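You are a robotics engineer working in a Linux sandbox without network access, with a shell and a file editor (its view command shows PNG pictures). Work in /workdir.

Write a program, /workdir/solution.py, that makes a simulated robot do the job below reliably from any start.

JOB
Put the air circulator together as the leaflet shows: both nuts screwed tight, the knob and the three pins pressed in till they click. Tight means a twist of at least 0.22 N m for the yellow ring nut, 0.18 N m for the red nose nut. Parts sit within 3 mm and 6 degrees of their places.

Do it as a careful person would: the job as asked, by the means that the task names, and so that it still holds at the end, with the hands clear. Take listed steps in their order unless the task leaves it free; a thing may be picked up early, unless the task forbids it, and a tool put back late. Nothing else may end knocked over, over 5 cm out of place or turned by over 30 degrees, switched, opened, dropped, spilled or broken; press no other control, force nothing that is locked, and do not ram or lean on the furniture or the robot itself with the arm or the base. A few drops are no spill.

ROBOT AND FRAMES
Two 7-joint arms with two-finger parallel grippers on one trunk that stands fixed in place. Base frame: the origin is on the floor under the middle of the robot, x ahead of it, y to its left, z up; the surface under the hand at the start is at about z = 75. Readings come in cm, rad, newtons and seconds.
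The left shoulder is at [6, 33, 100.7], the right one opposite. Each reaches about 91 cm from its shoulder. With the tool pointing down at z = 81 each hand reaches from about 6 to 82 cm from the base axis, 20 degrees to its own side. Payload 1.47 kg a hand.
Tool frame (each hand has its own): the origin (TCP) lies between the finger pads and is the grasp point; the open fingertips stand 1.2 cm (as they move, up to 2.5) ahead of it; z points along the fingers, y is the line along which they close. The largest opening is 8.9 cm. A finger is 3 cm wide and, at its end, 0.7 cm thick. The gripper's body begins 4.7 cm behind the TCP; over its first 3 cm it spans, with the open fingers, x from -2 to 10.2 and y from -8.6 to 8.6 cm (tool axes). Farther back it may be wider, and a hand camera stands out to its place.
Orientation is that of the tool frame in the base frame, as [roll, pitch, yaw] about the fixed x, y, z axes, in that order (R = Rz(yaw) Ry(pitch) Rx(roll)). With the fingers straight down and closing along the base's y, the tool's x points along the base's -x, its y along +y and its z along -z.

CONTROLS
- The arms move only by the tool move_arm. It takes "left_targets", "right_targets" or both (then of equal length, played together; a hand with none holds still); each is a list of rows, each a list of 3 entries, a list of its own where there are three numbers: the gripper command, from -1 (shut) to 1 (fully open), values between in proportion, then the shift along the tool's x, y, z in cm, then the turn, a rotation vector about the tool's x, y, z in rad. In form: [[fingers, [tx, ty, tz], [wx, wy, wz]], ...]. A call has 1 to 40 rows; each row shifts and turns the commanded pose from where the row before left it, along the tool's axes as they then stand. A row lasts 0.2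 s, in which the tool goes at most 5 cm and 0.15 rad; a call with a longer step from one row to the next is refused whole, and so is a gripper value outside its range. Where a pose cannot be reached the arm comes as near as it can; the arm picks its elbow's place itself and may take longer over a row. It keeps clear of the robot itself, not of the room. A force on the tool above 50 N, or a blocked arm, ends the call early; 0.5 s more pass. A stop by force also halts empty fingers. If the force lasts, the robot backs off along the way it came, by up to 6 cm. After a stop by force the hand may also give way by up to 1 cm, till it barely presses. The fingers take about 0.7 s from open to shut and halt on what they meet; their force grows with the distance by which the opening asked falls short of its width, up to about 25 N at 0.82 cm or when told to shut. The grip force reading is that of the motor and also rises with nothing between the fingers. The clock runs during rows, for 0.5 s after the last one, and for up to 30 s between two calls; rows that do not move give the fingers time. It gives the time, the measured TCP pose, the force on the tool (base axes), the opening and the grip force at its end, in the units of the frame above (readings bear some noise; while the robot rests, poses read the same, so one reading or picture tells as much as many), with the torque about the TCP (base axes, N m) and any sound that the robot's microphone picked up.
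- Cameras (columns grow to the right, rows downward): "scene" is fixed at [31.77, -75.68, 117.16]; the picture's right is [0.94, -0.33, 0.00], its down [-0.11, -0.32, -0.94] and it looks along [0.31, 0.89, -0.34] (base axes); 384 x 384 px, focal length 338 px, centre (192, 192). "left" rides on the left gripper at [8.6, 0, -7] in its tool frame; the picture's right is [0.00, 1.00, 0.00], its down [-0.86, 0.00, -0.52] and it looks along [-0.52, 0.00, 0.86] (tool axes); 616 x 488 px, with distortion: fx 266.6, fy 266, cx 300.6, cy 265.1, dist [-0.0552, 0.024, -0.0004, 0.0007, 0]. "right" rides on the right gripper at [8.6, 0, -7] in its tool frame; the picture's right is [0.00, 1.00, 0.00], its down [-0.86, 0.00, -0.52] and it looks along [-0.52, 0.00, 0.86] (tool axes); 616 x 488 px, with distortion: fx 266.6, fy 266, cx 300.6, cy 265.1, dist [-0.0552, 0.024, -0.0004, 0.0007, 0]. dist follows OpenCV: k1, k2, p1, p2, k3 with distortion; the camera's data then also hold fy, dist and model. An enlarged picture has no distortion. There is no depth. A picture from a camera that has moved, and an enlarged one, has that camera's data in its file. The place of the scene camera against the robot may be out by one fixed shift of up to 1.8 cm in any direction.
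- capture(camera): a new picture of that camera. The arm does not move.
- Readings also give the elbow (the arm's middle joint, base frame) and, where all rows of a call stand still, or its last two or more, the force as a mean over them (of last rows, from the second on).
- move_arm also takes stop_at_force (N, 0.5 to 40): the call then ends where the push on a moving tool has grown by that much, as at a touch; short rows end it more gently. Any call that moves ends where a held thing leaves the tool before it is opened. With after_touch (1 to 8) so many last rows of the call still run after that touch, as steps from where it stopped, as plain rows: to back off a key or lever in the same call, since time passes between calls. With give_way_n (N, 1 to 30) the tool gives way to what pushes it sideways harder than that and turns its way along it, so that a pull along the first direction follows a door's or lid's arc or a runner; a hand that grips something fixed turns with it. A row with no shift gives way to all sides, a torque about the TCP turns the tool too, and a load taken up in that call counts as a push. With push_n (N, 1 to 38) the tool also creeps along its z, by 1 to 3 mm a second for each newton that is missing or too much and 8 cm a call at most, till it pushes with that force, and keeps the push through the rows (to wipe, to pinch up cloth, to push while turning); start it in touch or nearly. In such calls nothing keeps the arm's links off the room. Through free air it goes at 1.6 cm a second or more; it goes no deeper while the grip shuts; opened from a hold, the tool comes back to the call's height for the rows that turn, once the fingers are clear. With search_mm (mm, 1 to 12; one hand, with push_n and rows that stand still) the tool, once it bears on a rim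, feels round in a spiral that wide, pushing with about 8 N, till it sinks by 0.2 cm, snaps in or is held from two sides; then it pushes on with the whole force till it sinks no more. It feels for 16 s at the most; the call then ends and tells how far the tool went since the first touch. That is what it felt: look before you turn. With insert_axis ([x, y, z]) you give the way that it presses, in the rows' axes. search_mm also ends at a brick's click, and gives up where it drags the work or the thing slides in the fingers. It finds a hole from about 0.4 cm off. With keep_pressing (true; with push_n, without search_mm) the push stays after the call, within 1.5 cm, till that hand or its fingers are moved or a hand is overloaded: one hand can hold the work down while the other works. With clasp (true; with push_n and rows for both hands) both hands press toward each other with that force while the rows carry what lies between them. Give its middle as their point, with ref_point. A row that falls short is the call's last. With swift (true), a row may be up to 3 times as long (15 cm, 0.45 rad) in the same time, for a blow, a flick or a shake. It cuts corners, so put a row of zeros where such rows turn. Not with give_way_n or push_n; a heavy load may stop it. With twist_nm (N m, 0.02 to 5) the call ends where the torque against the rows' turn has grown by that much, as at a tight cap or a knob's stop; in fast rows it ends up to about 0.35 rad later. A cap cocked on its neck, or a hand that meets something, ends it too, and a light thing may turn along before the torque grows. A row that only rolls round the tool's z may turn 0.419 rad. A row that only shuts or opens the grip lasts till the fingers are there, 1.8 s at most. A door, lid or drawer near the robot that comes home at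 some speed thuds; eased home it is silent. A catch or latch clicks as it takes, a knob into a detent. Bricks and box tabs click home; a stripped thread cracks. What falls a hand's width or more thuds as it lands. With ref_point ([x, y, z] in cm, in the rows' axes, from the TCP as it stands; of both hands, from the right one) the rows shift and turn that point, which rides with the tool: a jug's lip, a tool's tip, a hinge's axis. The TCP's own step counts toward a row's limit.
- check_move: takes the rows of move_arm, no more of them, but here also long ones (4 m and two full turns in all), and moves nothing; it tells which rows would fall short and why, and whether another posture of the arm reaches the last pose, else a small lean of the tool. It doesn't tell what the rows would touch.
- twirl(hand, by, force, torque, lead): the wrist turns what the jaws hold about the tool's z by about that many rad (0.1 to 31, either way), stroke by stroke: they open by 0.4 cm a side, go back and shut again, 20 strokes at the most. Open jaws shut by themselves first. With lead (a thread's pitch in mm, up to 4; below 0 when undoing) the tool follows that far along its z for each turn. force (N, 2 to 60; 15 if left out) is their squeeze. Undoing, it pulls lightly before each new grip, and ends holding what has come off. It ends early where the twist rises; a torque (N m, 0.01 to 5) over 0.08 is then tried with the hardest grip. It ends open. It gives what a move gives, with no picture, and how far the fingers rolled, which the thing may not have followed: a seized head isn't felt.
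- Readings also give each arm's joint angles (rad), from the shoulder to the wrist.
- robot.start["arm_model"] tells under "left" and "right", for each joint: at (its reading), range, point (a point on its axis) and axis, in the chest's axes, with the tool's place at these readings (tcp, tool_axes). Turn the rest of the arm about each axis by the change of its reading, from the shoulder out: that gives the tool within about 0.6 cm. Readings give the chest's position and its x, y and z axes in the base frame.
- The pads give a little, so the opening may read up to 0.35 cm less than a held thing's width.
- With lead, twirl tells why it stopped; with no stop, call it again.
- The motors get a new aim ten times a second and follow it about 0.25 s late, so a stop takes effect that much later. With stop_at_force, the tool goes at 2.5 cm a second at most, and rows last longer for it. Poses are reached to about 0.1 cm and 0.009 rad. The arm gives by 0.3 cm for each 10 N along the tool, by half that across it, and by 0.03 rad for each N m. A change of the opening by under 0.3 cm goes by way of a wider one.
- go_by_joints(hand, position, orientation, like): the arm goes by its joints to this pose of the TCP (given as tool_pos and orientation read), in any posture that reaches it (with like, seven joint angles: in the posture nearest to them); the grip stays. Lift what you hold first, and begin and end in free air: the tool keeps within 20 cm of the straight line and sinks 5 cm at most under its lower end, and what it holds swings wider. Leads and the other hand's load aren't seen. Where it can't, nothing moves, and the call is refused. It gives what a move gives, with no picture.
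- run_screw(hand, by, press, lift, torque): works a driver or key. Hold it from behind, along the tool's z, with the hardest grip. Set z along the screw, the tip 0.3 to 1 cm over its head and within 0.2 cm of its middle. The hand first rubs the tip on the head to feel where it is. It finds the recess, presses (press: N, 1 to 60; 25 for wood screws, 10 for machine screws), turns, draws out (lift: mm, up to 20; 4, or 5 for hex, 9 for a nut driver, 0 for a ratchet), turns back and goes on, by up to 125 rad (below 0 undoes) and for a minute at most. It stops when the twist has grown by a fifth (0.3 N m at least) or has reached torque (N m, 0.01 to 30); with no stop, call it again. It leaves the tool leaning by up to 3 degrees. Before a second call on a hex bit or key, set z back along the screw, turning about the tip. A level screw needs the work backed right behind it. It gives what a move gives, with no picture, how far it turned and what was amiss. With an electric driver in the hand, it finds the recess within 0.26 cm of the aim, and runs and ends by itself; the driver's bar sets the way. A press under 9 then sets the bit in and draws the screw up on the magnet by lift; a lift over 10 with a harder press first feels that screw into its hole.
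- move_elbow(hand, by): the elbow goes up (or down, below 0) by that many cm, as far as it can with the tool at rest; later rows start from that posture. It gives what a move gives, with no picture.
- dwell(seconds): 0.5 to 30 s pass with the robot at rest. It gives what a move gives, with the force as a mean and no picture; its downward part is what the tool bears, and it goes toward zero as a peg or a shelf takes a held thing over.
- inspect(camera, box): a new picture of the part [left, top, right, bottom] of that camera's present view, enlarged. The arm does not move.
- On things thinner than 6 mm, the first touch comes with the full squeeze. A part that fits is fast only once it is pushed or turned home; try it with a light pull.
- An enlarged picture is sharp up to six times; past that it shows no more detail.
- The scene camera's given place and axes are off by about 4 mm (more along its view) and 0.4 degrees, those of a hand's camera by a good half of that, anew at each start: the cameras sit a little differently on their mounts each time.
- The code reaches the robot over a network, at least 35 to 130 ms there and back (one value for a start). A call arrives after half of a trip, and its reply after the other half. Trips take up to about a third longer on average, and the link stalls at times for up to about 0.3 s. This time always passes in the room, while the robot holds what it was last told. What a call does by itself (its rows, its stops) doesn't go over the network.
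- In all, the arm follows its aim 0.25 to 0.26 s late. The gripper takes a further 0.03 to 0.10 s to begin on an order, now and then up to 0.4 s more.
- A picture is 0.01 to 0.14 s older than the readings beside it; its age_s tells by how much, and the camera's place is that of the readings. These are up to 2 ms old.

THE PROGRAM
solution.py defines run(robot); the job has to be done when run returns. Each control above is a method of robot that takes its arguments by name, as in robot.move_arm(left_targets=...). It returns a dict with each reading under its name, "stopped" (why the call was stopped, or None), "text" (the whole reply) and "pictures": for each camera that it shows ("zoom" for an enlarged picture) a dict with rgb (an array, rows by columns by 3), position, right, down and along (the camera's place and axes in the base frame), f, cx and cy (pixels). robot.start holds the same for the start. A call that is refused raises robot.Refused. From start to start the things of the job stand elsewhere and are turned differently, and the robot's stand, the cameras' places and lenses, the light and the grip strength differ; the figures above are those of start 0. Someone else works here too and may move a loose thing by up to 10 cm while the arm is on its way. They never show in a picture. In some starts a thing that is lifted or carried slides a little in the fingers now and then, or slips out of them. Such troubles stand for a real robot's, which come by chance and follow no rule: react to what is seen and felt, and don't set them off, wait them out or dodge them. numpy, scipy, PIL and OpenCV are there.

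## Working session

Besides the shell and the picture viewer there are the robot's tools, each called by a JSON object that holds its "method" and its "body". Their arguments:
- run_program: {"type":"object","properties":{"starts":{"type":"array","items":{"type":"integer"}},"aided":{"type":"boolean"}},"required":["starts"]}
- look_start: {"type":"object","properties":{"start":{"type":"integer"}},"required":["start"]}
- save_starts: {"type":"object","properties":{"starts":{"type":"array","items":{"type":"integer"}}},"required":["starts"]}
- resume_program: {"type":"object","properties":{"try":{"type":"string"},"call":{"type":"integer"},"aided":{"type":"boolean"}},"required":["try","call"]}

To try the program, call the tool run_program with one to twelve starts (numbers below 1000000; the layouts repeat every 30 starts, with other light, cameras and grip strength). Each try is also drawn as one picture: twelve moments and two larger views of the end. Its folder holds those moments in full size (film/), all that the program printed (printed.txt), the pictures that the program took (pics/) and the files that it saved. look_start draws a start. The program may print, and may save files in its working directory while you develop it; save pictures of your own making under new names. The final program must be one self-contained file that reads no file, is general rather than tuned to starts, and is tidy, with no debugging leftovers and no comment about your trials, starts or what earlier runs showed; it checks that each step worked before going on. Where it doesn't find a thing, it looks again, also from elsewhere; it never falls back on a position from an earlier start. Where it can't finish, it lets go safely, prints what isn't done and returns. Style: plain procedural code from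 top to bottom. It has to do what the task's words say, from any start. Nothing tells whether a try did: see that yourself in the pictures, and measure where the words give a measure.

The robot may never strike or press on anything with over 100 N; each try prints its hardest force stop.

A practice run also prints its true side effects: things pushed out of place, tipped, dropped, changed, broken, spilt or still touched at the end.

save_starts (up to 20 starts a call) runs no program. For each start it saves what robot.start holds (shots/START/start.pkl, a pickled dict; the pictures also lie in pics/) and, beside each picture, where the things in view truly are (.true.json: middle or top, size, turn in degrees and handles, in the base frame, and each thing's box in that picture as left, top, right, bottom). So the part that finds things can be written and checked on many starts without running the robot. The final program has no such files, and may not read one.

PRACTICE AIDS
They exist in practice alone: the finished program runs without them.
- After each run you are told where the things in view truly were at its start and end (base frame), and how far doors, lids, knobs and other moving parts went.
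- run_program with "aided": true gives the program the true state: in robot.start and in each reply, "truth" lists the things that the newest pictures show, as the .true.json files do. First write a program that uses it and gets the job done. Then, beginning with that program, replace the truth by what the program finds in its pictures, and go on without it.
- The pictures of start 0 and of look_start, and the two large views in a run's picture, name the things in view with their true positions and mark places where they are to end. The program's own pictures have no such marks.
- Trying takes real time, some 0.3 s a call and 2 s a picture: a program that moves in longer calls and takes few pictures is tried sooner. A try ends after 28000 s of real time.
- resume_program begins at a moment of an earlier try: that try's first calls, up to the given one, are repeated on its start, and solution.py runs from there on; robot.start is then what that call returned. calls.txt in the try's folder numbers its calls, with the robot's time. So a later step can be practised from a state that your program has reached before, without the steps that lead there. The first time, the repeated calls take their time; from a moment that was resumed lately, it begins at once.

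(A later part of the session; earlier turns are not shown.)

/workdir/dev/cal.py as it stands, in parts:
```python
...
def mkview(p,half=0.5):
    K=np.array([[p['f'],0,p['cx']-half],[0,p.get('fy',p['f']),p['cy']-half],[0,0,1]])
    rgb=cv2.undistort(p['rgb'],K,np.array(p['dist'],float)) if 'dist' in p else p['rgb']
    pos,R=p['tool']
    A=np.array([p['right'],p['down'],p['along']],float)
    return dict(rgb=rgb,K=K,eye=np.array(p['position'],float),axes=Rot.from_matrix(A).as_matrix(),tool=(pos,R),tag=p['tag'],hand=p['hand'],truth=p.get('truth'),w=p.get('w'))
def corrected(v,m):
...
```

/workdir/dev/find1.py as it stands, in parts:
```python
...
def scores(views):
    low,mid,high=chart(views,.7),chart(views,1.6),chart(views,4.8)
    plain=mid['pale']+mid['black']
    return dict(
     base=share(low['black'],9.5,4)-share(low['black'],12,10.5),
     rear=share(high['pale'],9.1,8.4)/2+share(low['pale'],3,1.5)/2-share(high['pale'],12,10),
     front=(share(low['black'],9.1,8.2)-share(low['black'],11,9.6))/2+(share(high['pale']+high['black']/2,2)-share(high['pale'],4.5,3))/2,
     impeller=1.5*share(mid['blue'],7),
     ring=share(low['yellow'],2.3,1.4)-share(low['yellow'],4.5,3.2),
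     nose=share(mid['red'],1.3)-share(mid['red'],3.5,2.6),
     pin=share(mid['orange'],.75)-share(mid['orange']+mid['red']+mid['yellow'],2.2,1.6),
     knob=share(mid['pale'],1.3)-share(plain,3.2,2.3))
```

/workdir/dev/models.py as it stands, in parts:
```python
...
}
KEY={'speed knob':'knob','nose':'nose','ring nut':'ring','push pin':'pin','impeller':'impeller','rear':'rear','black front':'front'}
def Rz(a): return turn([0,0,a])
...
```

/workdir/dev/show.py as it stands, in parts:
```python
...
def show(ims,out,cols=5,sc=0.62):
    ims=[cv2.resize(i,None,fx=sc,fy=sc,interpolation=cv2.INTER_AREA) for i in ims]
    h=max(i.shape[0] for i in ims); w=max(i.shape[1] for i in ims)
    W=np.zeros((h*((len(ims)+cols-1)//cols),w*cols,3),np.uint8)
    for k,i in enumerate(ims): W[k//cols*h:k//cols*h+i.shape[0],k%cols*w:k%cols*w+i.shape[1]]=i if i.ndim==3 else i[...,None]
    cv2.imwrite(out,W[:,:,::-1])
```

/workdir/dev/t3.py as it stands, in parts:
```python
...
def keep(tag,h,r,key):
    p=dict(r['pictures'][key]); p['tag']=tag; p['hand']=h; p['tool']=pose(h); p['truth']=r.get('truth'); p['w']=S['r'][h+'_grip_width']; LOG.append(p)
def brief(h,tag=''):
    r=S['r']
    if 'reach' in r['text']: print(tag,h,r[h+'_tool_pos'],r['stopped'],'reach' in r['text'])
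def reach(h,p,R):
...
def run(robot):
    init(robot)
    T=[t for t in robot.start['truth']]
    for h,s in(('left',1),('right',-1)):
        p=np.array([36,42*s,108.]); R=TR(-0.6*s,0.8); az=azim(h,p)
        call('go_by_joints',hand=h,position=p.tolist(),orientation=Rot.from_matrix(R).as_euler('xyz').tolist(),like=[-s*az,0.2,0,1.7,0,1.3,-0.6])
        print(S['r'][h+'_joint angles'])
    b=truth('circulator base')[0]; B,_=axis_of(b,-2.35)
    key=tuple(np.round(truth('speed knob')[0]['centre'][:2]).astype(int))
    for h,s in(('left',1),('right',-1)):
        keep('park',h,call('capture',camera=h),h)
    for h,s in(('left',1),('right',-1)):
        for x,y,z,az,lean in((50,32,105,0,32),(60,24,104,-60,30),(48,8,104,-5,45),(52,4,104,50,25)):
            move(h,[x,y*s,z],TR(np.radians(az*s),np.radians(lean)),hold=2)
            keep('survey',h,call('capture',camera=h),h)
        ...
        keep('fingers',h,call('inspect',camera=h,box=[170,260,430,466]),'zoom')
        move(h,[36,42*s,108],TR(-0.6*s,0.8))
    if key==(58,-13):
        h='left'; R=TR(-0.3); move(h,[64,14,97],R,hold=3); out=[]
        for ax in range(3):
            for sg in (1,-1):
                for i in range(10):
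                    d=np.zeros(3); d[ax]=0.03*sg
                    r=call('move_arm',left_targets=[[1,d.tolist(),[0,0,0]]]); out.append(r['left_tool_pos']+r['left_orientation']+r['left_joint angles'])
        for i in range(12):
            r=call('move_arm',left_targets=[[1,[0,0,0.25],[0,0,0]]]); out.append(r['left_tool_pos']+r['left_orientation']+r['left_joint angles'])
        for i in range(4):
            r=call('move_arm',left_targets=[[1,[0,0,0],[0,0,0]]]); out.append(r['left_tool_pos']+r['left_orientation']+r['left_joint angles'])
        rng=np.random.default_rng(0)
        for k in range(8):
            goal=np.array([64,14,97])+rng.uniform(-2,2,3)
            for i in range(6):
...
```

View /tmp/a.png

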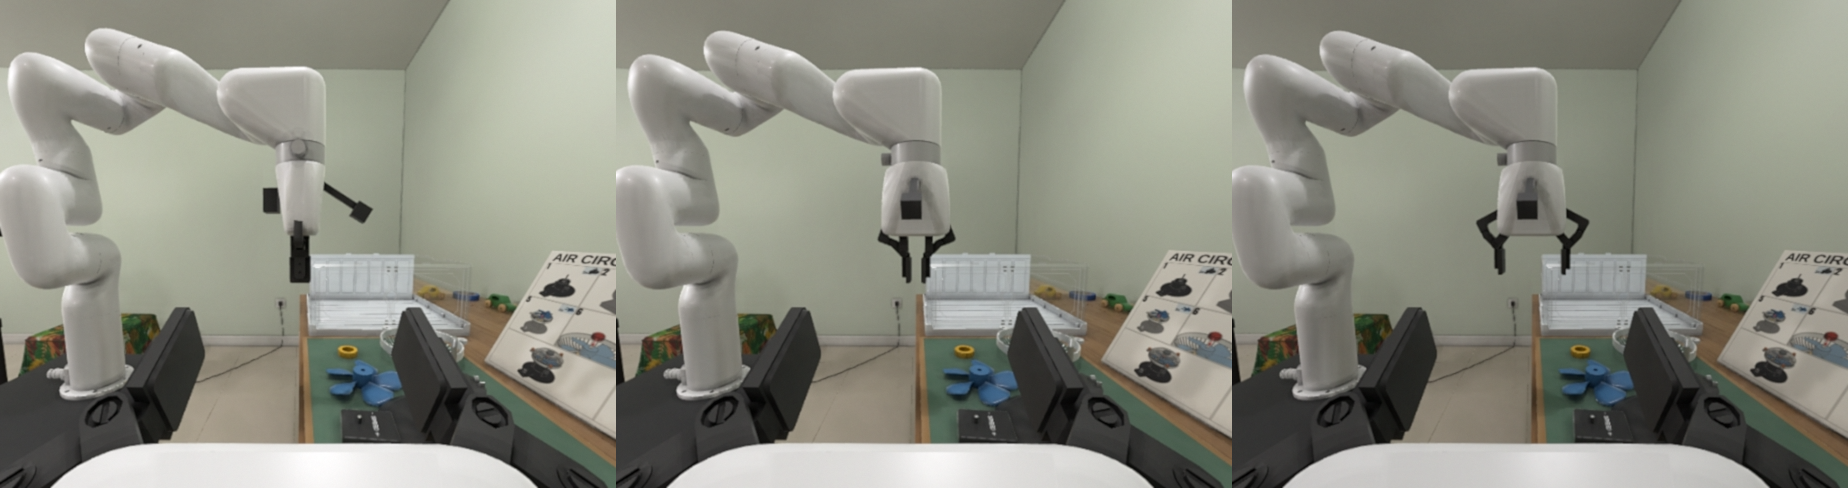

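```bash
mkdir -p /workdir/dev && cat > /workdir/dev/main.py <<'E'
"""Puts the air circulator together in the order of its leaflet.

The hand cameras chart the table by colour; wire models fitted to the edges in close pictures then give each pose.
For every part a hand and a grip are chosen that suit both the place where it lies and its seat. The part is measured
again in the hand, fitted by touch, and looked at once it is let go.

Lengths are in cm. A pose is a pair (position, rotation matrix). A part has its origin in the middle of its foot and
its z along its axis; a guard has an ear on its x. The base has its origin under the shaft and its knob towards -x.
"""
import cv2
import numpy as np
from numpy.linalg import norm
from scipy.spatial.transform import Rotation

SIDES = {'left': 1, 'right': -1}
ZERO = np.zeros(3)
UP = np.array([0., 0., 1.])
UPRIGHT = np.eye(3)
FLIP = np.diag([1., -1., -1.])
BOARD_THICKNESS = 0.9
EARS = [10.07 * np.array([np.cos(a), np.sin(a), 0]) for a in np.radians([120, 0, -120])]
STEM = np.array([-12.17, 0, 0])

# size, height: bounding cylinder. width, band: thickness and heights of what the fingers take, rim: its distance from
# the axis. floors: heights for the fingertips. seat: height of the foot over what carries it. entry, hover: heights
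# over the seat of the first contact and of free air. push: N. thread, twist: way down and final twist of a nut.
PARTS = {
    'knob': dict(size=1.4, height=1.75, width=2.7, band=(0, 1.5), floors=(0.3, 0.6),
                 seat=2.0, entry=1.15, hover=2.8, push=24, snaps=True),
    'rear guard': dict(size=11.3, height=4.55, width=0.45, band=(3.2, 4.55), floors=(3.3,), rim=8.82,
                       seat=9.0, entry=1.6, hover=8.2, push=0),
    'ring nut': dict(size=2.3, height=1.4, width=4.45, band=(0, 1.35), floors=(0.2,),
                     seat=10.0, entry=0.6, hover=7.2, push=8, thread=0.7, twist=0.33),
    'impeller': dict(size=7.6, height=2.95, width=3.65, band=(1.5, 2.95), floors=(1.75,),
                     seat=11.2, entry=4.3, hover=6.0, push=8),
    'nose nut': dict(size=1.5, height=1.9, width=2.9, band=(0, 1.45), floors=(0.3, 0.6),
                     seat=14.9, entry=0.6, hover=2.3, push=8, thread=0.7, twist=0.3),
    'front guard': dict(size=11.3, height=5.45, width=4.35, band=(3.9, 5.35), floors=(4.1,),
                        seat=4.2, entry=0.4, hover=2.5, push=8),
    'pin': dict(size=0.8, height=2.6, width=1.58, band=(1.06, 2.45), floors=(0.2, 0.7, 1.25, 1.6),
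                seat=-0.42, entry=1.15, hover=3.0, push=18, snaps=True),
}
STEPS = [(name, 0) for name in PARTS] + [('pin', 1), ('pin', 2)]
GUARDS = ('rear guard', 'front guard')

# What the hands must miss on the fan, as upright tubes: x, y, inner radius, outer radius, top.
TUBES = {
    'base': [(0, 0, 0, 10, 0.8), (0, 0, 0, 7, 8), (0, 0, 0, 4.2, 9.4), (0, 0, 0, 1.2, 11.2), (0, 0, 0, 0.35, 15.5),
             (-11.7, 0, 0, 3.2, 2), (-13.6, -1.95, 0, 1.5, 2), (-13.6, 1.95, 0, 1.5, 2)],
    'knob': [(0, 0, 0, 1.4, 1.75)],
    'rear guard': [(0, 0, 6, 9.05, 4.55)] + [(x, y, 0, 1.2, 4.55) for x, y, _ in EARS],
    'ring nut': [(0, 0, 0, 2.3, 1.4)],
    'impeller': [(0, 0, 0, 7.6, 1.6), (0, 0, 0, 1.9, 3)],
    'nose nut': [(0, 0, 0, 1.5, 1.9)],
    'front guard': [(0, 0, 0, r, z) for r, z in ((9.05, 1.15), (8.8, 1.7), (8.4, 2.3), (7.8, 3), (7.1, 4), (2.2, 5.5))]
                   + [(x, y, 0, 1.15, 0.72) for x, y, _ in EARS],
    'pin': [(0, 0, 0, 0.8, 2.6)],
}

# Tones (log red/green, log blue/green, brightness) relative to the green of the board.
COLOURS = {
    'green': [(0, 0, 0), (0, 0, -0.2)],
    'wood': [(0.44, -0.16, 0.02), (0.41, -0.14, 0.09), (0.47, -0.2, -0.15)],
    'rack': [(0.35, -0.16, 0.19)],
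    'floor': [(0.27, 0.03, 0.15)],
    'pale': [(0.2, 0.14, 0.27), (0.2, 0.14, 0.1)],
    'black': [(0.2, 0.13, -0.12), (0.19, 0.12, -0.45)],
    'blue': [(-0.17, 0.41, 0.06), (0.05, 0.31, 0.19), (-0.17, 0.41, -0.2)],
    'red': [(0.94, 0, -0.15), (0.78, 0.08, 0.09), (0.58, 0.12, 0.2), (0.7, -0.02, 0)],
    'orange': [(0.72, -0.6, -0.1), (0.66, -0.43, 0.04), (0.58, -0.25, 0.13)],
    'yellow': [(0.4, -0.77, 0), (0.38, -0.52, 0.15), (0.32, -0.36, 0.24)],
}
CELL = 0.25
GRID = np.stack(np.meshgrid(np.arange(25, 110, CELL), np.arange(-80, 80, CELL), indexing='ij'), -1)
SCAN = np.linspace(-1, 1, 41)
SPINS = np.radians(np.arange(0, 360, 15))
LONGEST_STRETCH = 64.3
UPRIGHT_REACH = 68

# Poses of the left hand as x, y, z, azimuth, lean; the right hand mirrors them.
REST = (36, 42, 108, -0.6, 0.8)
SURVEY = [(50, 32, 105, 0, 0.56), (48, 8, 104, -0.1, 0.8)]
SECOND_SURVEY = [(60, 24, 104, -1.05, 0.52), (52, 4, 104, 0.87, 0.44)]

world = {}


# ---------------------------------------------------------------- geometry

def unit(v):
    return v / (norm(v, axis=-1, keepdims=True) + 1e-9)


def turn(v):
    v = np.asarray(v, float)
    return Rotation.from_rotvec(v.reshape(-1, 3)).as_matrix().reshape(v.shape + (3,))


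def yawed(angle):
    return turn(np.multiply.outer(angle, UP))


def rotvec(R):
    return Rotation.from_matrix(R).as_rotvec()


def wrap(angle):
    return (angle + np.pi) % (2 * np.pi) - np.pi


def tilt(R):
    return np.arccos(np.clip(R[2, 2], -1, 1))


def leaning(azimuth, lean):
    """Tool orientation with the camera towards the azimuth and the fingers leaning that way from straight down."""
    return yawed(azimuth) @ turn(np.multiply.outer(lean, [0, -1, 0])) @ FLIP


def carry(pose, point):
    return pose[0] + (pose[1] @ np.asarray(point, float)[..., None])[..., 0]


def compose(a, b):
    return carry(a, b[0]), a[1] @ b[1]


def inverse(pose):
    return -pose[1].T @ pose[0], pose[1].T


def raised(pose, by):
    return pose[0] + by * UP, pose[1]


def cell(points):
    index = np.round((np.asarray(points)[..., :2] - GRID[0, 0]) / CELL).astype(int)
    return tuple(np.clip(index[..., k], 0, GRID.shape[k] - 1) for k in (0, 1))


# ---------------------------------------------------------------- wire models: rows of a point and its tangent

def line(a, b, count):
    a, b = np.array(a, float), np.array(b, float)
    return np.c_[np.linspace(a, b, count), np.tile(unit(b - a), (count, 1))]


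def circle(radius, z, count, x=0, y=0):
    a = np.arange(count) * 2 * np.pi / count
    return np.c_[x + radius * np.cos(a), y + radius * np.sin(a), 0 * a + z, -np.sin(a), np.cos(a), 0 * a]


def ear_circles(radius, z, count):
    return [circle(radius, z, count, x, y) for x, y, _ in EARS]


def lathe(*profile):
    return np.vstack([circle(radius, z, 48)[:, :3] for radius, z in profile])


FINGER = np.vstack([line([1.1, 4.44, 1.13], [-1.1, 4.45, 1.13], 14), line([-1.3, 4.37, 0.93], [-1.3, 4.36, -2.07], 14),
                    line([1.52, 4.69, 1.03], [1.52, 5.04, 1.03], 10), line([1.45, 5.2, 0.93], [1.45, 5.2, 0.23], 6),
                    line([1, 5.6, -0.07], [1, 5.64, -2.07], 14)])
TONGUE = np.array([(x, side * y, z) for side in (-1, 1) for x, y, z in (
    (-14.85, 2.9, 0.1), (-14.6, 3.17, 0.1), (-9.5, 3.17, 0.1), (-14.85, 2.9, 1.75), (-14.6, 3.17, 1.75),
    (-9.5, 3.17, 1.75), (-14.6, 2.9, 2), (-9.5, 2.9, 2))])

# lines: edges seen from above. solids: convex bodies, the nearest first, with the number of points on each outline.
MODELS = {
    'fingers': dict(middle=0, lines=[FINGER * [1, 1, -1, 1, 1, -1], FINGER * [1, -1, -1, 1, -1, -1]]),
    'base': dict(middle=4, lines=[circle(4.1, 8.9, 50), circle(1.2, 10.55, 20)],
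                 solids=[(TONGUE, 70), (lathe((9.98, 0.1), (9.98, 0.8)), 70)]),
    'shaft': dict(middle=14, lines=[circle(0.27, 15.5, 20)], solids=[(lathe((0.31, 14.2), (0.31, 15.45)), 50)]),
    'knob': dict(middle=0.9, lines=[circle(1.2, 1.72, 30)], solids=[(lathe((1.35, 0), (1.35, 1.5), (1.2, 1.72)), 70)]),
    'rear guard': dict(middle=2, lines=[circle(9.02, 4.55, 80), circle(8.62, 4.55, 40), circle(1.44, 0.28, 30),
                                        circle(2.99, 0.28, 40), circle(4.21, 0.28, 30)]
                       + ear_circles(1.16, 4.54, 20) + ear_circles(0.33, 4.54, 12)),
    'ring nut': dict(middle=0.7, lines=[circle(1.43, 1.39, 40)], solids=[(lathe((2.27, -0.05), (2.27, 1.33)), 70)]),
    'impeller': dict(middle=3, lines=[circle(1.89, 2.92, 60), circle(0.4, 2.95, 30)]),
    'nose nut': dict(middle=1, lines=[circle(1.1, 1.88, 30)],
                     solids=[(lathe((1.46, -0.05), (1.46, 1.4), (1.1, 1.88)), 70)]),
    'front guard': dict(middle=2, lines=[circle(7.03, 3.25, 30)] + ear_circles(1.12, 0.72, 20)
                        + ear_circles(0.44, 0.72, 12),
                        solids=[(lathe((2.19, 3.9), (2.19, 5.39)), 50), (lathe((9.02, 0.4), (9.02, 1.1)), 80)]),
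    'pin': dict(middle=1.85, lines=[circle(0.7, 2.58, 20)],
                solids=[(lathe((0.79, 1.06), (0.79, 2.42), (0.7, 2.58)), 60),
                        (lathe((0.17, 0), (0.3, 0.4), (0.3, 1.05)), 30)]),
}


# ---------------------------------------------------------------- the robot and its shape

def call(control, **arguments):
    reply = getattr(world['robot'], control)(**arguments)
    if 'left_tool_pos' in reply:
        world['readings'] = reply
    return reply


def reading(hand, name):
    return np.array(world['readings'][f'{hand}_{name}'], float)


def tool(hand):
    return reading(hand, 'tool_pos'), Rotation.from_euler('xyz', reading(hand, 'orientation')).as_matrix()


def station(hand, x, y, z, azimuth, lean):
    return np.array([x, y * SIDES[hand], z], float), leaning(azimuth * SIDES[hand], lean)


def bearing(hand, points):
    way = points - world['shoulders'][hand]
    return np.arctan2(way[..., 1], way[..., 0])


def span(hand, points):
    return norm(points[..., :2] - world['shoulders'][hand][:2], axis=-1)


def nearest_hand(point):
    return min(SIDES, key=lambda hand: span(hand, point))


def stretch(hand, pose):
    """Distance from the shoulder to the wrist joint."""
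    z = pose[1][..., 2]
    way = pose[0] - 24.7 * z - world['shoulders'][hand]
    return np.hypot((way * z).sum(-1), norm(np.cross(way, z), axis=-1) - 7.6)


def swing_and_roll(hand, pose):
    """Splits an orientation into the swing of the fingers from straight down and the roll from the arm's bearing."""
    z = pose[1][..., 2]
    swing = unit(np.cross(z, UP)) * np.arccos(np.clip(-z[..., 2:], -1, 1))
    plumb = turn(-swing) @ pose[1]
    return swing, wrap(np.arctan2(plumb[..., 1, 0], plumb[..., 0, 0]) - bearing(hand, pose[0]))


def fingertip(width):
    """How far the fingertips stand ahead of the TCP at this opening."""
    return np.sqrt(5.5 ** 2 - (width / 2 - 0.9) ** 2) - 2.974


def knuckle(width):
    return np.array([0, 5.2 + 0.36 * width, 1.9 * fingertip(width) - 9])


def gripper(width):
    """Balls (x, y, z, radius) in the tool frame that cover the hand, its camera and the wrist."""
    half, end = width / 2, fingertip(width)
    side = [(x, half + y, end - back, 0) for x in np.linspace(-1.5, 1.5, 5)
            for y, back in ((0, 0), (0.7, 0), (0, 1), (1.2, 1.2), (1.2, 3))]
    side += [(*point, 1.3) for point in np.linspace([0, half + 1.2, end - 4], knuckle(width) - [0, 0.7, 0], 3)]
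    side += [(0.4, 3, -7.3, 2.9), (0, 2, -12, 4.1)]
    middle = [(0.4, 0, -7.3, 2.9), (-4, 0, -9, 2.3), (-4, 0, -11, 2.3), (9.2, 0, -8.2, 2.8), (6, 0, -11, 2.2),
              (0, 0, -17, 5), (0, 0, -25, 6.5)]
    return np.vstack([side, np.array(side) * [1, -1, 1, 1], middle])


def arm(hand, poses, balls):
    """Middles and radii of the balls at each of the poses, with two more for the forearm."""
    p, R = poses
    wrist = p - 24.7 * R[..., 2]
    forearm = wrist[..., None, :] + unit(world['shoulders'][hand] - wrist)[..., None, :] * [[8], [18]]
    middles = p[..., None, :] + balls[:, :3] @ np.swapaxes(R, -1, -2)
    return np.concatenate([middles, forearm], -2).astype(np.float32), np.r_[balls[:, 3], 6.5, 6].astype(np.float32)


# ---------------------------------------------------------------- what stands in the way

def fan_tubes(base):
    for name, pose in [('base', (ZERO, UPRIGHT))] + world['fitted']:
        for x, y, inner, outer, top in TUBES[name]:
            x, y, top = carry(compose(base, pose), (x, y, top))
            yield x, y, inner, outer, top


def obstacles(points):
    """Yields for each obstacle its level distance from the points and the height of its top."""
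    tubes = [(p[0], p[1], 0, PARTS[name]['size'], p[2] + PARTS[name]['height']) for name, p in world['loose']]
    for x, y, inner, outer, top in np.float32(tubes + list(fan_tubes(world['base']))):
        r = np.hypot(points[..., 0] - x, points[..., 1] - y)
        yield np.maximum(np.maximum(inner - r, r - outer), 0), top
    cells = cell(points)
    for distance, height in world['areas']:
        yield distance[cells], world['level'] + height


def awkwardness(hand, poses, balls, lift=0):
    """A cost for each tool pose; infinite where the arm would touch something or can't reach it, also when lifted."""
    longest = np.maximum(stretch(hand, poses), stretch(hand, raised(poses, lift)))
    roll = abs(swing_and_roll(hand, poses)[1])
    resting = station(next(other for other in SIDES if other != hand), *REST)[0]
    apart = np.minimum(*[norm(poses[0] - back * poses[1][..., 2] - resting, axis=-1) for back in (5, 22)])
    possible = (longest < LONGEST_STRETCH) & (stretch(hand, poses) > 24) & (roll < 2.5) & (apart > 20)
    cost = np.where(possible, 0.015 * np.maximum(longest - 57, 0) ** 2 + 0.08 * roll ** 2, np.inf)
    points, radii = arm(hand, (poses[0][possible], poses[1][possible]), balls)
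    for distance, top in obstacles(points):
        gap = (np.hypot(distance, np.maximum(points[..., 2] - top, 0)) - radii).min(-1)
        cost[possible] += np.where(gap > 0.08, 1.2 * np.exp(-abs(gap) / 0.6), np.inf)
    return cost


def headroom(hand, poses, balls):
    """How far each pose has to be raised to pass over everything with room to spare."""
    points, radii = arm(hand, poses, balls)
    bottoms = points[..., 2] - radii
    lift = (world['level'] + 6.5 - bottoms).max(-1)
    for distance, top in obstacles(points):
        lift = np.maximum(lift, np.where(distance < radii + 2, top + 2 - bottoms, -99).max(-1))
    return lift


# ---------------------------------------------------------------- moving

def play(hand, steps, **options):
    rows = [[world['fingers'][hand], np.asarray(shift).tolist(), np.asarray(spin).tolist()] for shift, spin in steps]
    return call('move_arm', **{hand + '_targets': rows}, **options)


def set_fingers(hand, width):
    world['fingers'][hand] = float(np.clip(width / 8.9 * 2 - 1, -1, 1))


def work_fingers(hand, width):
    set_fingers(hand, width)
    play(hand, [(ZERO, ZERO)])


def holds(hand, width):
    return max(width - 0.45, 0.2) < reading(hand, 'grip_width') < width + 0.45


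def glide(hand, poses, step=4., **options):
    """Moves the tool in straight lines through the poses; tells whether nothing stopped it."""
    p, R = tool(hand)
    steps = []
    for q, Q in poses:
        spin = rotvec(R.T @ Q)
        count = int(max(norm(q - p) / step, norm(spin) / 0.145)) + 1
        for _ in range(count):
            steps.append((R.T @ (q - p) / count, spin / count))
            R = R @ turn(spin / count)
        p = q
    return not any(play(hand, steps[first:first + 40], **options)['stopped'] for first in range(0, len(steps), 40))


def feel(hand, shift, force):
    """Moves slowly by the shift; tells whether the tool got there without meeting that force."""
    p, R = tool(hand)
    return glide(hand, [(p + shift, R)], step=0.4, stop_at_force=force)


def settle(hand, goal, point=ZERO, within=0.05):
    """Corrects the tool until this point of its frame is where the goal wants it."""
    for _ in range(7):
        miss = carry(goal, point) - carry(tool(hand), point)
        if norm(miss[:2]) < within and abs(miss[2]) < 0.12 and norm(rotvec(goal[1].T @ tool(hand)[1])) < 0.012:
            return True
        if not glide(hand, [goal], step=0.5, stop_at_force=5):
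            return False
    return norm(carry(goal, point) - carry(tool(hand), point)) < 0.3


def route(hand, goal, balls):
    """Poses from here to the goal: straight up, over everything in the way, and straight down."""
    here = tool(hand)
    (swing, roll), (last_swing, last_roll) = swing_and_roll(hand, here), swing_and_roll(hand, goal)
    wrist = SIDES[hand] * reading(hand, 'joint angles')[6]
    roll = wrist + wrap(roll - wrist)
    turning = abs(last_roll - roll) + norm(last_swing - swing)
    if norm(goal[0][:2] - here[0][:2]) < 0.6 and turning < 0.06:
        return [goal]
    share = np.linspace(0, 1, int(max(norm(goal[0] - here[0]) / 3, turning / 0.12)) + 2)
    p = here[0] + np.outer(share, goal[0] - here[0])
    R = turn(swing + np.outer(share, last_swing - swing)) @ leaning(
        bearing(hand, p) + roll + share * (last_roll - roll), 0)
    for _ in range(3):
        excess = np.maximum(stretch(hand, (p, R)) - LONGEST_STRETCH, 0)[1:-1, None]
        p[1:-1, :2] += excess * unit(world['shoulders'][hand][:2] - p[1:-1, :2])
        needed = p[:, 2] + np.maximum(headroom(hand, (p, R), balls), 0)
        p[:, 2] = (needed - 1.5 * np.maximum(abs(np.subtract.outer(range(len(p)), range(len(p)))) - 1, 0)).max(1)
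        p[[0, -1], 2] = needed[[0, -1]]
    return list(zip(p, R)) + [goal]


def travel(hand, goal, load=()):
    """Takes the hand, with the balls of its load, through free air to the goal; tells whether it arrived."""
    balls = np.vstack([gripper(max(reading(hand, 'grip_width'), 4.45 * (world['fingers'][hand] + 1))), *load])
    for _ in range(3):
        if not glide(hand, route(hand, goal, balls)):
            return False
        if norm(tool(hand)[0] - goal[0]) < 0.6 and norm(rotvec(goal[1].T @ tool(hand)[1])) < 0.05:
            return True
    return False


def take_rest_posture(hand):
    p, R = station(hand, *REST)
    call('go_by_joints', hand=hand, position=p.tolist(), orientation=Rotation.from_matrix(R).as_euler('xyz').tolist(),
         like=[-SIDES[hand] * float(bearing(hand, p)), 0.2, 0, 1.7, 0, 1.3, -0.6])


def park(*hands):
    for hand in hands:
        rest = station(hand, *REST)
        if norm(tool(hand)[0] - rest[0]) > 1:
            travel(hand, rest)
        if reading(hand, 'grip_width') < 8.5:
            work_fingers(hand, 8.9)


def make_way(hand):
    park(*[other for other in SIDES if other != hand])


# ---------------------------------------------------------------- pictures

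def tones(rgb):
    logs = np.log(rgb.astype(np.float32) + 8)
    return np.stack([logs[..., 0] - logs[..., 1], logs[..., 2] - logs[..., 1], 0.4 * logs.mean(-1)], -1)


def sample(image, pixels):
    pixels = pixels.astype(np.float32)
    return cv2.remap(image, pixels[..., 0], pixels[..., 1], cv2.INTER_LINEAR, borderMode=cv2.BORDER_REPLICATE)


def project(view, points):
    rays = (points - view['eye']) @ view['axes'].T @ view['lens'].T
    return rays[..., :2] / np.maximum(rays[..., 2:], 0.1)


def cover(mask, view, points):
    cv2.fillConvexPoly(mask, cv2.convexHull(np.round(project(view, points)).astype(np.int32)), 1)


def make_view(hand, picture):
    """A picture without distortion, with its camera and a mask of what the hand hides."""
    lens = np.array([[picture['f'], 0, picture['cx'] - 0.5],
                     [0, picture.get('fy', picture['f']), picture['cy'] - 0.5], [0, 0, 1]])
    rgb = cv2.undistort(picture['rgb'], lens, np.array(picture['dist'])) if 'dist' in picture else picture['rgb']
    pose = tool(hand)
    view = dict(hand=hand, tool=pose, rgb=rgb, tones=tones(rgb), lens=lens, hidden=np.zeros(rgb.shape[:2], np.uint8),
                eye=picture['position'] + pose[1] @ world['mount error'][hand],
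                axes=Rotation.from_matrix([picture['right'], picture['down'], picture['along']]).as_matrix())
    width = reading(hand, 'grip_width')
    half, end = width / 2, fingertip(width)
    far = 1.5 if world['fingers'][hand] == -1 else -1.6
    finger = np.array([(x, y, z) for x, y in ((1.6, half), (far, half), (1.6, half + 1.4), (-1.6, half + 1.4))
                       for z in (end + 0.1, end - 4)] + [knuckle(width) + [1, 0.5, 0.5]])
    body = [(x, y, -4.7) for x in (-2, 3.6) for y in (-7, 7)]
    for points in (finger, finger * [1, -1, 1], body):
        cover(view['hidden'], view, carry(pose, points))
    return view


def wide_view(hand):
    return make_view(hand, call('capture', camera=hand)['pictures'][hand])


def close_view(hand, point, radius):
    """An enlarged picture of the ball of this radius around the point."""
    camera = world['cameras'][hand]
    local = carry(inverse(tool(hand)), point)
    half = radius * camera['lens'][0, 0] / ((local - camera['eye']) @ camera['axes'][2]) * np.array([1.26, 1])
    size = np.array(camera['size'])
    half = np.clip(half, size / 12, size / 2)
    middle = np.clip(project(camera, local), half, size - half)
    box = np.round(np.r_[middle - half, middle + half]).astype(int).tolist()
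    return make_view(hand, call('inspect', camera=hand, box=box)['pictures']['zoom'])


def look_from_two_sides(point, distance, *balls):
    """For each ball (middle, radius), enlarged pictures from two directions that meet at the point."""
    hand = nearest_hand(point)
    camera = world['cameras'][hand]
    sight = unit(camera['axes'][2] - 0.15 * camera['axes'][1])
    azimuth, lean = np.mgrid[-1.5:1.6:0.25, 0:1.1:0.15].reshape(2, -1)
    R = leaning(bearing(hand, point) + azimuth, lean)
    p = point - R @ (camera['eye'] + distance * sight)
    ray = [(*camera['eye'] + (distance - short) * sight, 0) for short in (10, 14)]
    sights = R @ sight
    cost = awkwardness(hand, (p, R), np.vstack([gripper(8.9) + [0, 0, 0, 1], ray]))
    cost += 4 * np.maximum(np.arccos(-sights[:, 2]) - 0.4, 0)
    pairs = np.add.outer(cost, cost) + 6 * abs(np.arccos(np.clip(sights @ sights.T, -1, 1)) - 0.65)
    pairs += 0.3 * world['chance'].random(pairs.shape)
    views = [[] for _ in balls]
    if np.isfinite(pairs.min()):
        make_way(hand)
        set_fingers(hand, 8.9)
        for k in np.unravel_index(pairs.argmin(), pairs.shape):
            if travel(hand, (p[k], R[k])):
                for found, ball in zip(views, balls):
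                    found.append(close_view(hand, *ball))
    return views


# ---------------------------------------------------------------- fitting a model to the edges in pictures

def silhouette(points, view, count):
    pixels = project(view, points)
    hull = cv2.convexHull(pixels.astype(np.float32), returnPoints=False)[:, 0]
    hull = np.r_[hull, hull[0]]
    way = np.r_[0, np.cumsum(norm(np.diff(pixels[hull], axis=0), axis=1))]
    before, at, after = (np.stack([np.interp((np.arange(count) / count + ahead) % 1 * way[-1], way, points[hull, k])
                                   for k in range(3)], 1) for ahead in (-0.01, 0, 0.01))
    return np.c_[at, unit(after - before)]


def outline(model, pose, view):
    """The model's edges that this view should show."""
    edges = [np.zeros((0, 6))]
    if (view['eye'] - pose[0]) @ pose[1][:, 2] > model['middle'] + 1:
        edges += [np.c_[carry(pose, lines[:, :3]), lines[:, 3:] @ pose[1].T] for lines in model['lines']]
    behind = np.zeros_like(view['hidden'])
    for points, count in model.get('solids', []):
        rim = silhouette(carry(pose, points), view, count)
        edges.append(rim[sample(behind, project(view, rim[None, :, :3]))[0] == 0])
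        cover(behind, view, rim[:, :3])
    edges = np.vstack(edges)
    pixels = project(view, edges[:, :3])
    inside = (pixels > 3).all(1) & (pixels < np.array(behind.shape[::-1]) - 4).all(1)
    return edges[inside][view['hidden'][tuple(pixels[inside].astype(int).T[::-1])] == 0]


def scan_edges(view, edges, pivot, reach):
    """Scans across each edge. Gives how a change of pose moves the edge, and the strength and place of what is met."""
    if len(edges) == 0:
        return np.zeros((0, 6)), np.zeros((0, len(SCAN))), np.zeros((0, len(SCAN)))
    points = edges[:, :3]
    pixels = project(view, points)
    tangent = unit(project(view, points + 0.01 * edges[:, 3:]) - pixels)
    normal = tangent[:, ::-1] * [1, -1]
    length = max(5, reach * view['lens'][0, 0] / np.median((points - view['eye']) @ view['axes'][2]))
    moves = list(np.eye(3)) + [np.cross(axis, points - pivot) for axis in np.eye(3)]
    slopes = np.stack([((project(view, points + move / 1000) - pixels) * normal).sum(1) for move in moves], 1)
    blur = max(0.7, length / 25)
    image = cv2.GaussianBlur(view['tones'], (0, 0), blur)
    at = pixels[:, None] + length * SCAN[:, None] * normal[:, None]
    a, b, c, d = (sample(image, at + max(1.2, blur) * (i * normal + j * tangent)[:, None])
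                  for j in (-1.5, 1.5) for i in (-1, 1))
    across, along = norm(b + d - a - c, axis=2) / 2, norm(c + d - a - b, axis=2) / 3
    before, after = np.roll(across, 1, 1), np.roll(across, -1, 1)
    peak = (across > before) & (across >= after) & (abs(SCAN) < 1)
    sharp = np.maximum(across - 1.5 * along, 0)
    place = SCAN + 0.025 * (after - before) / np.maximum(2 * across - before - after, 1e-6) * peak
    return slopes * 1000 / length, peak * sharp ** 2 / (sharp ** 2 + 0.035 ** 2), place


def best_step(slopes, strength, gone):
    """Searches at random for the change of pose that lays the most edges on lines in the pictures."""
    chance = np.random.default_rng(0)
    ridges = (strength[:, None] * np.exp(-(np.subtract.outer(SCAN, SCAN) / 0.11) ** 2)).max(2)
    step, width = np.zeros(6), np.minimum(1, 0.35 / (np.sqrt((slopes ** 2).mean(0)) + 1e-6))
    for _ in range(4):
        tries = step + width * chance.normal(size=(1200, 6))
        hits = ridges[np.arange(len(slopes)), np.clip(np.round(20 * (tries @ slopes.T + 1)).astype(int), 0, 40)]
        best = tries[np.argsort(0.5 * ((gone + tries) ** 2).sum(1) - 60 * hits.mean(1))[:15]]
        step, width = best[:4].mean(0), 0.7 * best.std(0) + 0.2 * width
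    return step


def fit(name, pose, views, spread, reach):
    """Refines a pose, coarse to fine, and gives it with the share of edges that were found.

    spread tells how far the pose may be off along and about its own axes, reach how far an edge may be off.
    """
    model = MODELS[name]
    p, R = pose
    basis, gone = np.kron(np.eye(2), R) * spread, np.zeros(6)
    for reach in [r for r in reach / 1.8 ** np.arange(8) if r > 0.1] + [0.1, 0.1]:
        pivot = p + model['middle'] * R[:, 2]
        scans = [scan_edges(view, outline(model, (p, R), view), pivot, reach) for view in views]
        if sum(len(scan[0]) for scan in scans) < 12:
            return pose, 0.
        slopes, strength, place = (np.vstack(column) for column in zip(*scans))
        slopes = slopes @ basis
        step = best_step(slopes, strength, gone) if reach > 0.1 else np.zeros(6)
        for soft in (0.2, 0.15, 0.15):
            votes = strength * np.exp(-((place - (slopes @ step)[:, None]) / soft) ** 2 / 2)
            weighted = slopes.T * votes.max(1) * 40 / len(slopes) / soft ** 2
            step = np.linalg.solve(weighted @ slopes + np.eye(6),
                                   weighted @ place[np.arange(len(slopes)), votes.argmax(1)] - gone)
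        gone += step
        R = turn(basis[3:] @ step) @ R
        p = pivot + basis[:3] @ step - model['middle'] * R[:, 2]
    return (p, R), float((strength * np.exp(-(place / 0.35) ** 2)).max(1).mean())


def best_fit(name, middle, rotations, views, spread, reach):
    starts = [(middle - MODELS[name]['middle'] * R[:, 2], R) for R in rotations]
    return max((fit(name, start, views, spread, reach) for start in starts), key=lambda result: result[1])


def calibrate(hand, views):
    """Finds where the camera really sits from the open fingers, which are the same in all the views."""
    first = views[0]
    p, R = first['tool']
    camera = dict(eye=R.T @ (first['eye'] - p), axes=first['axes'] @ R, lens=first['lens'],
                  size=first['hidden'].shape[::-1])
    fingers = dict(camera, tones=tones(np.percentile([view['rgb'] for view in views], 75, axis=0)),
                   hidden=np.zeros_like(first['hidden']))
    (shift, _), score = fit('fingers', (ZERO, FLIP), [fingers], [0.3, 0.3, 0.4, 0, 0, 0], 0.9)
    error = -shift if score > 0.5 else ZERO
    for view in views:
        view['eye'] = view['eye'] + view['tool'][1] @ error
    world['mount error'][hand] = error
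    world['cameras'][hand] = dict(camera, eye=camera['eye'] + error)
    seen = np.vstack([view['tones'][:290:4, ::4].reshape(-1, 3) for view in views])
    greenish = seen[(seen[:, 0] < -0.14) & (seen[:, 1] < 0.05) & (seen[:, 2] > 1.55)]
    world['green'][hand] = np.median(greenish if len(greenish) else seen, 0)


# ---------------------------------------------------------------- charting the table by colour

def paint(view):
    """The index of the colour of each pixel."""
    if 'paint' not in view:
        seen = cv2.GaussianBlur(view['tones'], (0, 0), 0.7) - world['green'][view['hand']]
        misses = [np.min([((seen - np.float32(shade)) ** 2).sum(-1) for shade in shades], 0)
                  for shades in COLOURS.values()]
        view['paint'] = np.where(view['hidden'], 255, np.argmin(misses, 0)).astype(np.uint8)
    return view['paint']


def chart(views, height):
    """For each colour, the share of the views that show it at each cell of a level plane over the board."""
    counts = np.zeros((len(COLOURS),) + GRID.shape[:2], np.float32)
    for view in views:
        pixels = project(view, np.insert(GRID, 2, world['level'] + height, axis=2)).astype(np.float32)
        colours = cv2.remap(paint(view), pixels[..., 0], pixels[..., 1], cv2.INTER_NEAREST, borderValue=255)
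        counts += colours == np.arange(len(COLOURS))[:, None, None]
    return dict(zip(COLOURS, counts / np.maximum(counts.sum(0), 1)))


def disc(outer, inner=-1):
    cells = int(outer / CELL) + 1
    r = CELL * np.hypot(*np.mgrid[-cells:cells + 1, -cells:cells + 1])
    return ((r <= outer) & (r > inner)).astype(np.uint8)


def around(layer, outer, inner=-1):
    return cv2.filter2D(layer, -1, disc(outer, inner) / disc(outer, inner).sum())


def cleaned(mask, thinnest, widest_gap):
    mask = cv2.morphologyEx(mask.astype(np.uint8), cv2.MORPH_OPEN, disc(thinnest))
    return cv2.morphologyEx(mask, cv2.MORPH_CLOSE, disc(widest_gap))


def distance_from(mask):
    return CELL * cv2.distanceTransform((mask == 0).astype(np.uint8), cv2.DIST_L2, cv2.DIST_MASK_PRECISE)


def largest_rectangle(mask):
    """The rectangle around the largest patch of the mask."""
    count, labels, sizes, _ = cv2.connectedComponentsWithStats(mask)
    filled = np.zeros_like(mask)
    if count > 1:
        patch = cv2.findNonZero((labels == 1 + sizes[1:, 4].argmax()).astype(np.uint8))
        cv2.fillConvexPoly(filled, np.round(cv2.boxPoints(cv2.minAreaRect(patch))).astype(np.int32), 1)
    return filled


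def peaks(score, apart, count):
    """Up to that many points on the board where the score is highest, with their scores."""
    score, found = score.copy(), []
    while len(found) < count and score.max() > 0.15:
        near = norm(GRID - GRID[np.unravel_index(score.argmax(), score.shape)], axis=2) < apart
        weights = np.maximum(score - 0.8 * score.max(), 0) * near
        found.append((np.r_[np.tensordot(weights, GRID, 2) / weights.sum(), world['level']], score.max()))
        score[near] = 0
    return found


def chart_room(views):
    """Finds the board, the pin rack on it and the tall things beside it; tells whether there is a board."""
    colours = chart(views, 0)
    mat = largest_rectangle(cleaned(colours['green'] > 0.3, 0.8, 0))
    if not mat.any():
        return False
    off_mat = distance_from(mat)
    table = GRID[..., 0] > GRID[mat > 0][:, 0].min() - 1.5
    tall = distance_from(cleaned((colours['pale'] > 0.6) & (off_mat > 2) & table, 1.6, 8))
    colours = chart(views, 1.2)
    wooden = (colours['rack'] + colours['wood'] + colours['floor'] > 0.4) & (distance_from(1 - mat) > 0.5)
    rack = largest_rectangle(cleaned(wooden, 0.7, 0.8))
    world['mat'] = mat
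    world['zone'] = (off_mat < 16) & table & (tall > 1)
    world['areas'] = [(0 * off_mat, -BOARD_THICKNESS), (np.maximum(off_mat - 1.3, 0), 0),
                      (distance_from(rack), 1.2), (np.maximum(tall - 0.7, 0), 22)]
    return True


def chart_base(views):
    """A rough pose of the base from its black foot and the tongue that carries the knob, or None."""
    black = chart(views, 0.7)['black']
    for point, _ in peaks((around(black, 9.5, 4) - around(black, 12, 10.5)) * world['zone'], 15, 1):
        yaws = np.radians(np.arange(-180, 180, 3))
        tongue = around(chart(views, 1.8)['black'], 2.6)[cell(point + yawed(yaws) @ STEM)]
        return point, yawed(yaws[np.argmax(tongue + 0.15 * np.cos(yaws))])
    return None


def chart_parts(views):
    """Notes where the parts that are still to be fitted seem to lie, and gives all such places, likeliest first."""
    for view in views:
        for x, y, _, outer, top in fan_tubes(world['base']):
            cover(view['hidden'], view, lathe((outer + 0.3, top - 3), (outer + 0.3, top + 0.3)) + [x, y, 0])
        view.pop('paint', None)
    low, mid, high = (chart(views, height) for height in (0.7, 1.6, 4.8))
    scores = {
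        'impeller': 1.5 * around(mid['blue'], 7),
        'rear guard': (around(high['pale'], 9.1, 8.4) + around(low['pale'], 3, 1.5)) / 2 - around(high['pale'], 12, 10),
        'front guard': (around(low['black'], 9.1, 8.2) - around(low['black'], 11, 9.6)
                        + around(high['pale'] + high['black'] / 2, 2) - around(high['pale'], 4.5, 3)) / 2,
        'ring nut': around(low['yellow'], 2.3, 1.4) - around(low['yellow'], 4.5, 3.2),
        'nose nut': around(mid['red'], 1.3) - around(mid['red'], 3.5, 2.6),
        'knob': around(mid['pale'], 1.3) - around(mid['pale'] + mid['black'], 3.2, 2.3),
        'pin': around(mid['orange'], 0.75) - around(mid['orange'] + mid['red'] + mid['yellow'], 2.2, 1.6),
    }
    free = world['zone'] & (norm(GRID - world['base'][0][:2], axis=2) > 7)
    world['loose'], places = [], {}
    for name, score in scores.items():
        wanted = [step[0] for step in world['to do']].count(name)
        if wanted:
            doubt = sum(norm(GRID - p[:2], axis=2) < PARTS[other]['size'] + 1 for other, p in world['loose'])
            places[name] = peaks(score * free / (1 + 2 * doubt), 2 * PARTS[name]['size'] + 0.3, wanted + 2)
            world['loose'] += [(name, point) for point, _ in places[name][:wanted]]
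    return places


def survey(stations):
    """Wide pictures of each hand from its resting place and from these stations."""
    park(*SIDES)
    views = []
    for hand in SIDES:
        for place in stations:
            glide(hand, [station(hand, *place)])
            views.append(wide_view(hand))
        if stations:
            glide(hand, [station(hand, *REST)])
        views.append(wide_view(hand))
    return views


# ---------------------------------------------------------------- finding the fan and the parts

def fitted(name):
    return next((compose(world['base'], pose) for other, pose in world['fitted'] if other == name), None)


def look_at_fan():
    """Measures where the fan now stands; gives the pictures of it, or None if it isn't found."""
    guards = [name for name in GUARDS if fitted(name)]
    for attempt in range(3):
        base = world['base']
        if attempt == 2:
            base = chart_base(survey(SECOND_SURVEY)) or base
        if guards:
            views, shaft = look_from_two_sides(carry(base, 13 * UP), 23, (carry(base, 13 * UP), 12.5),
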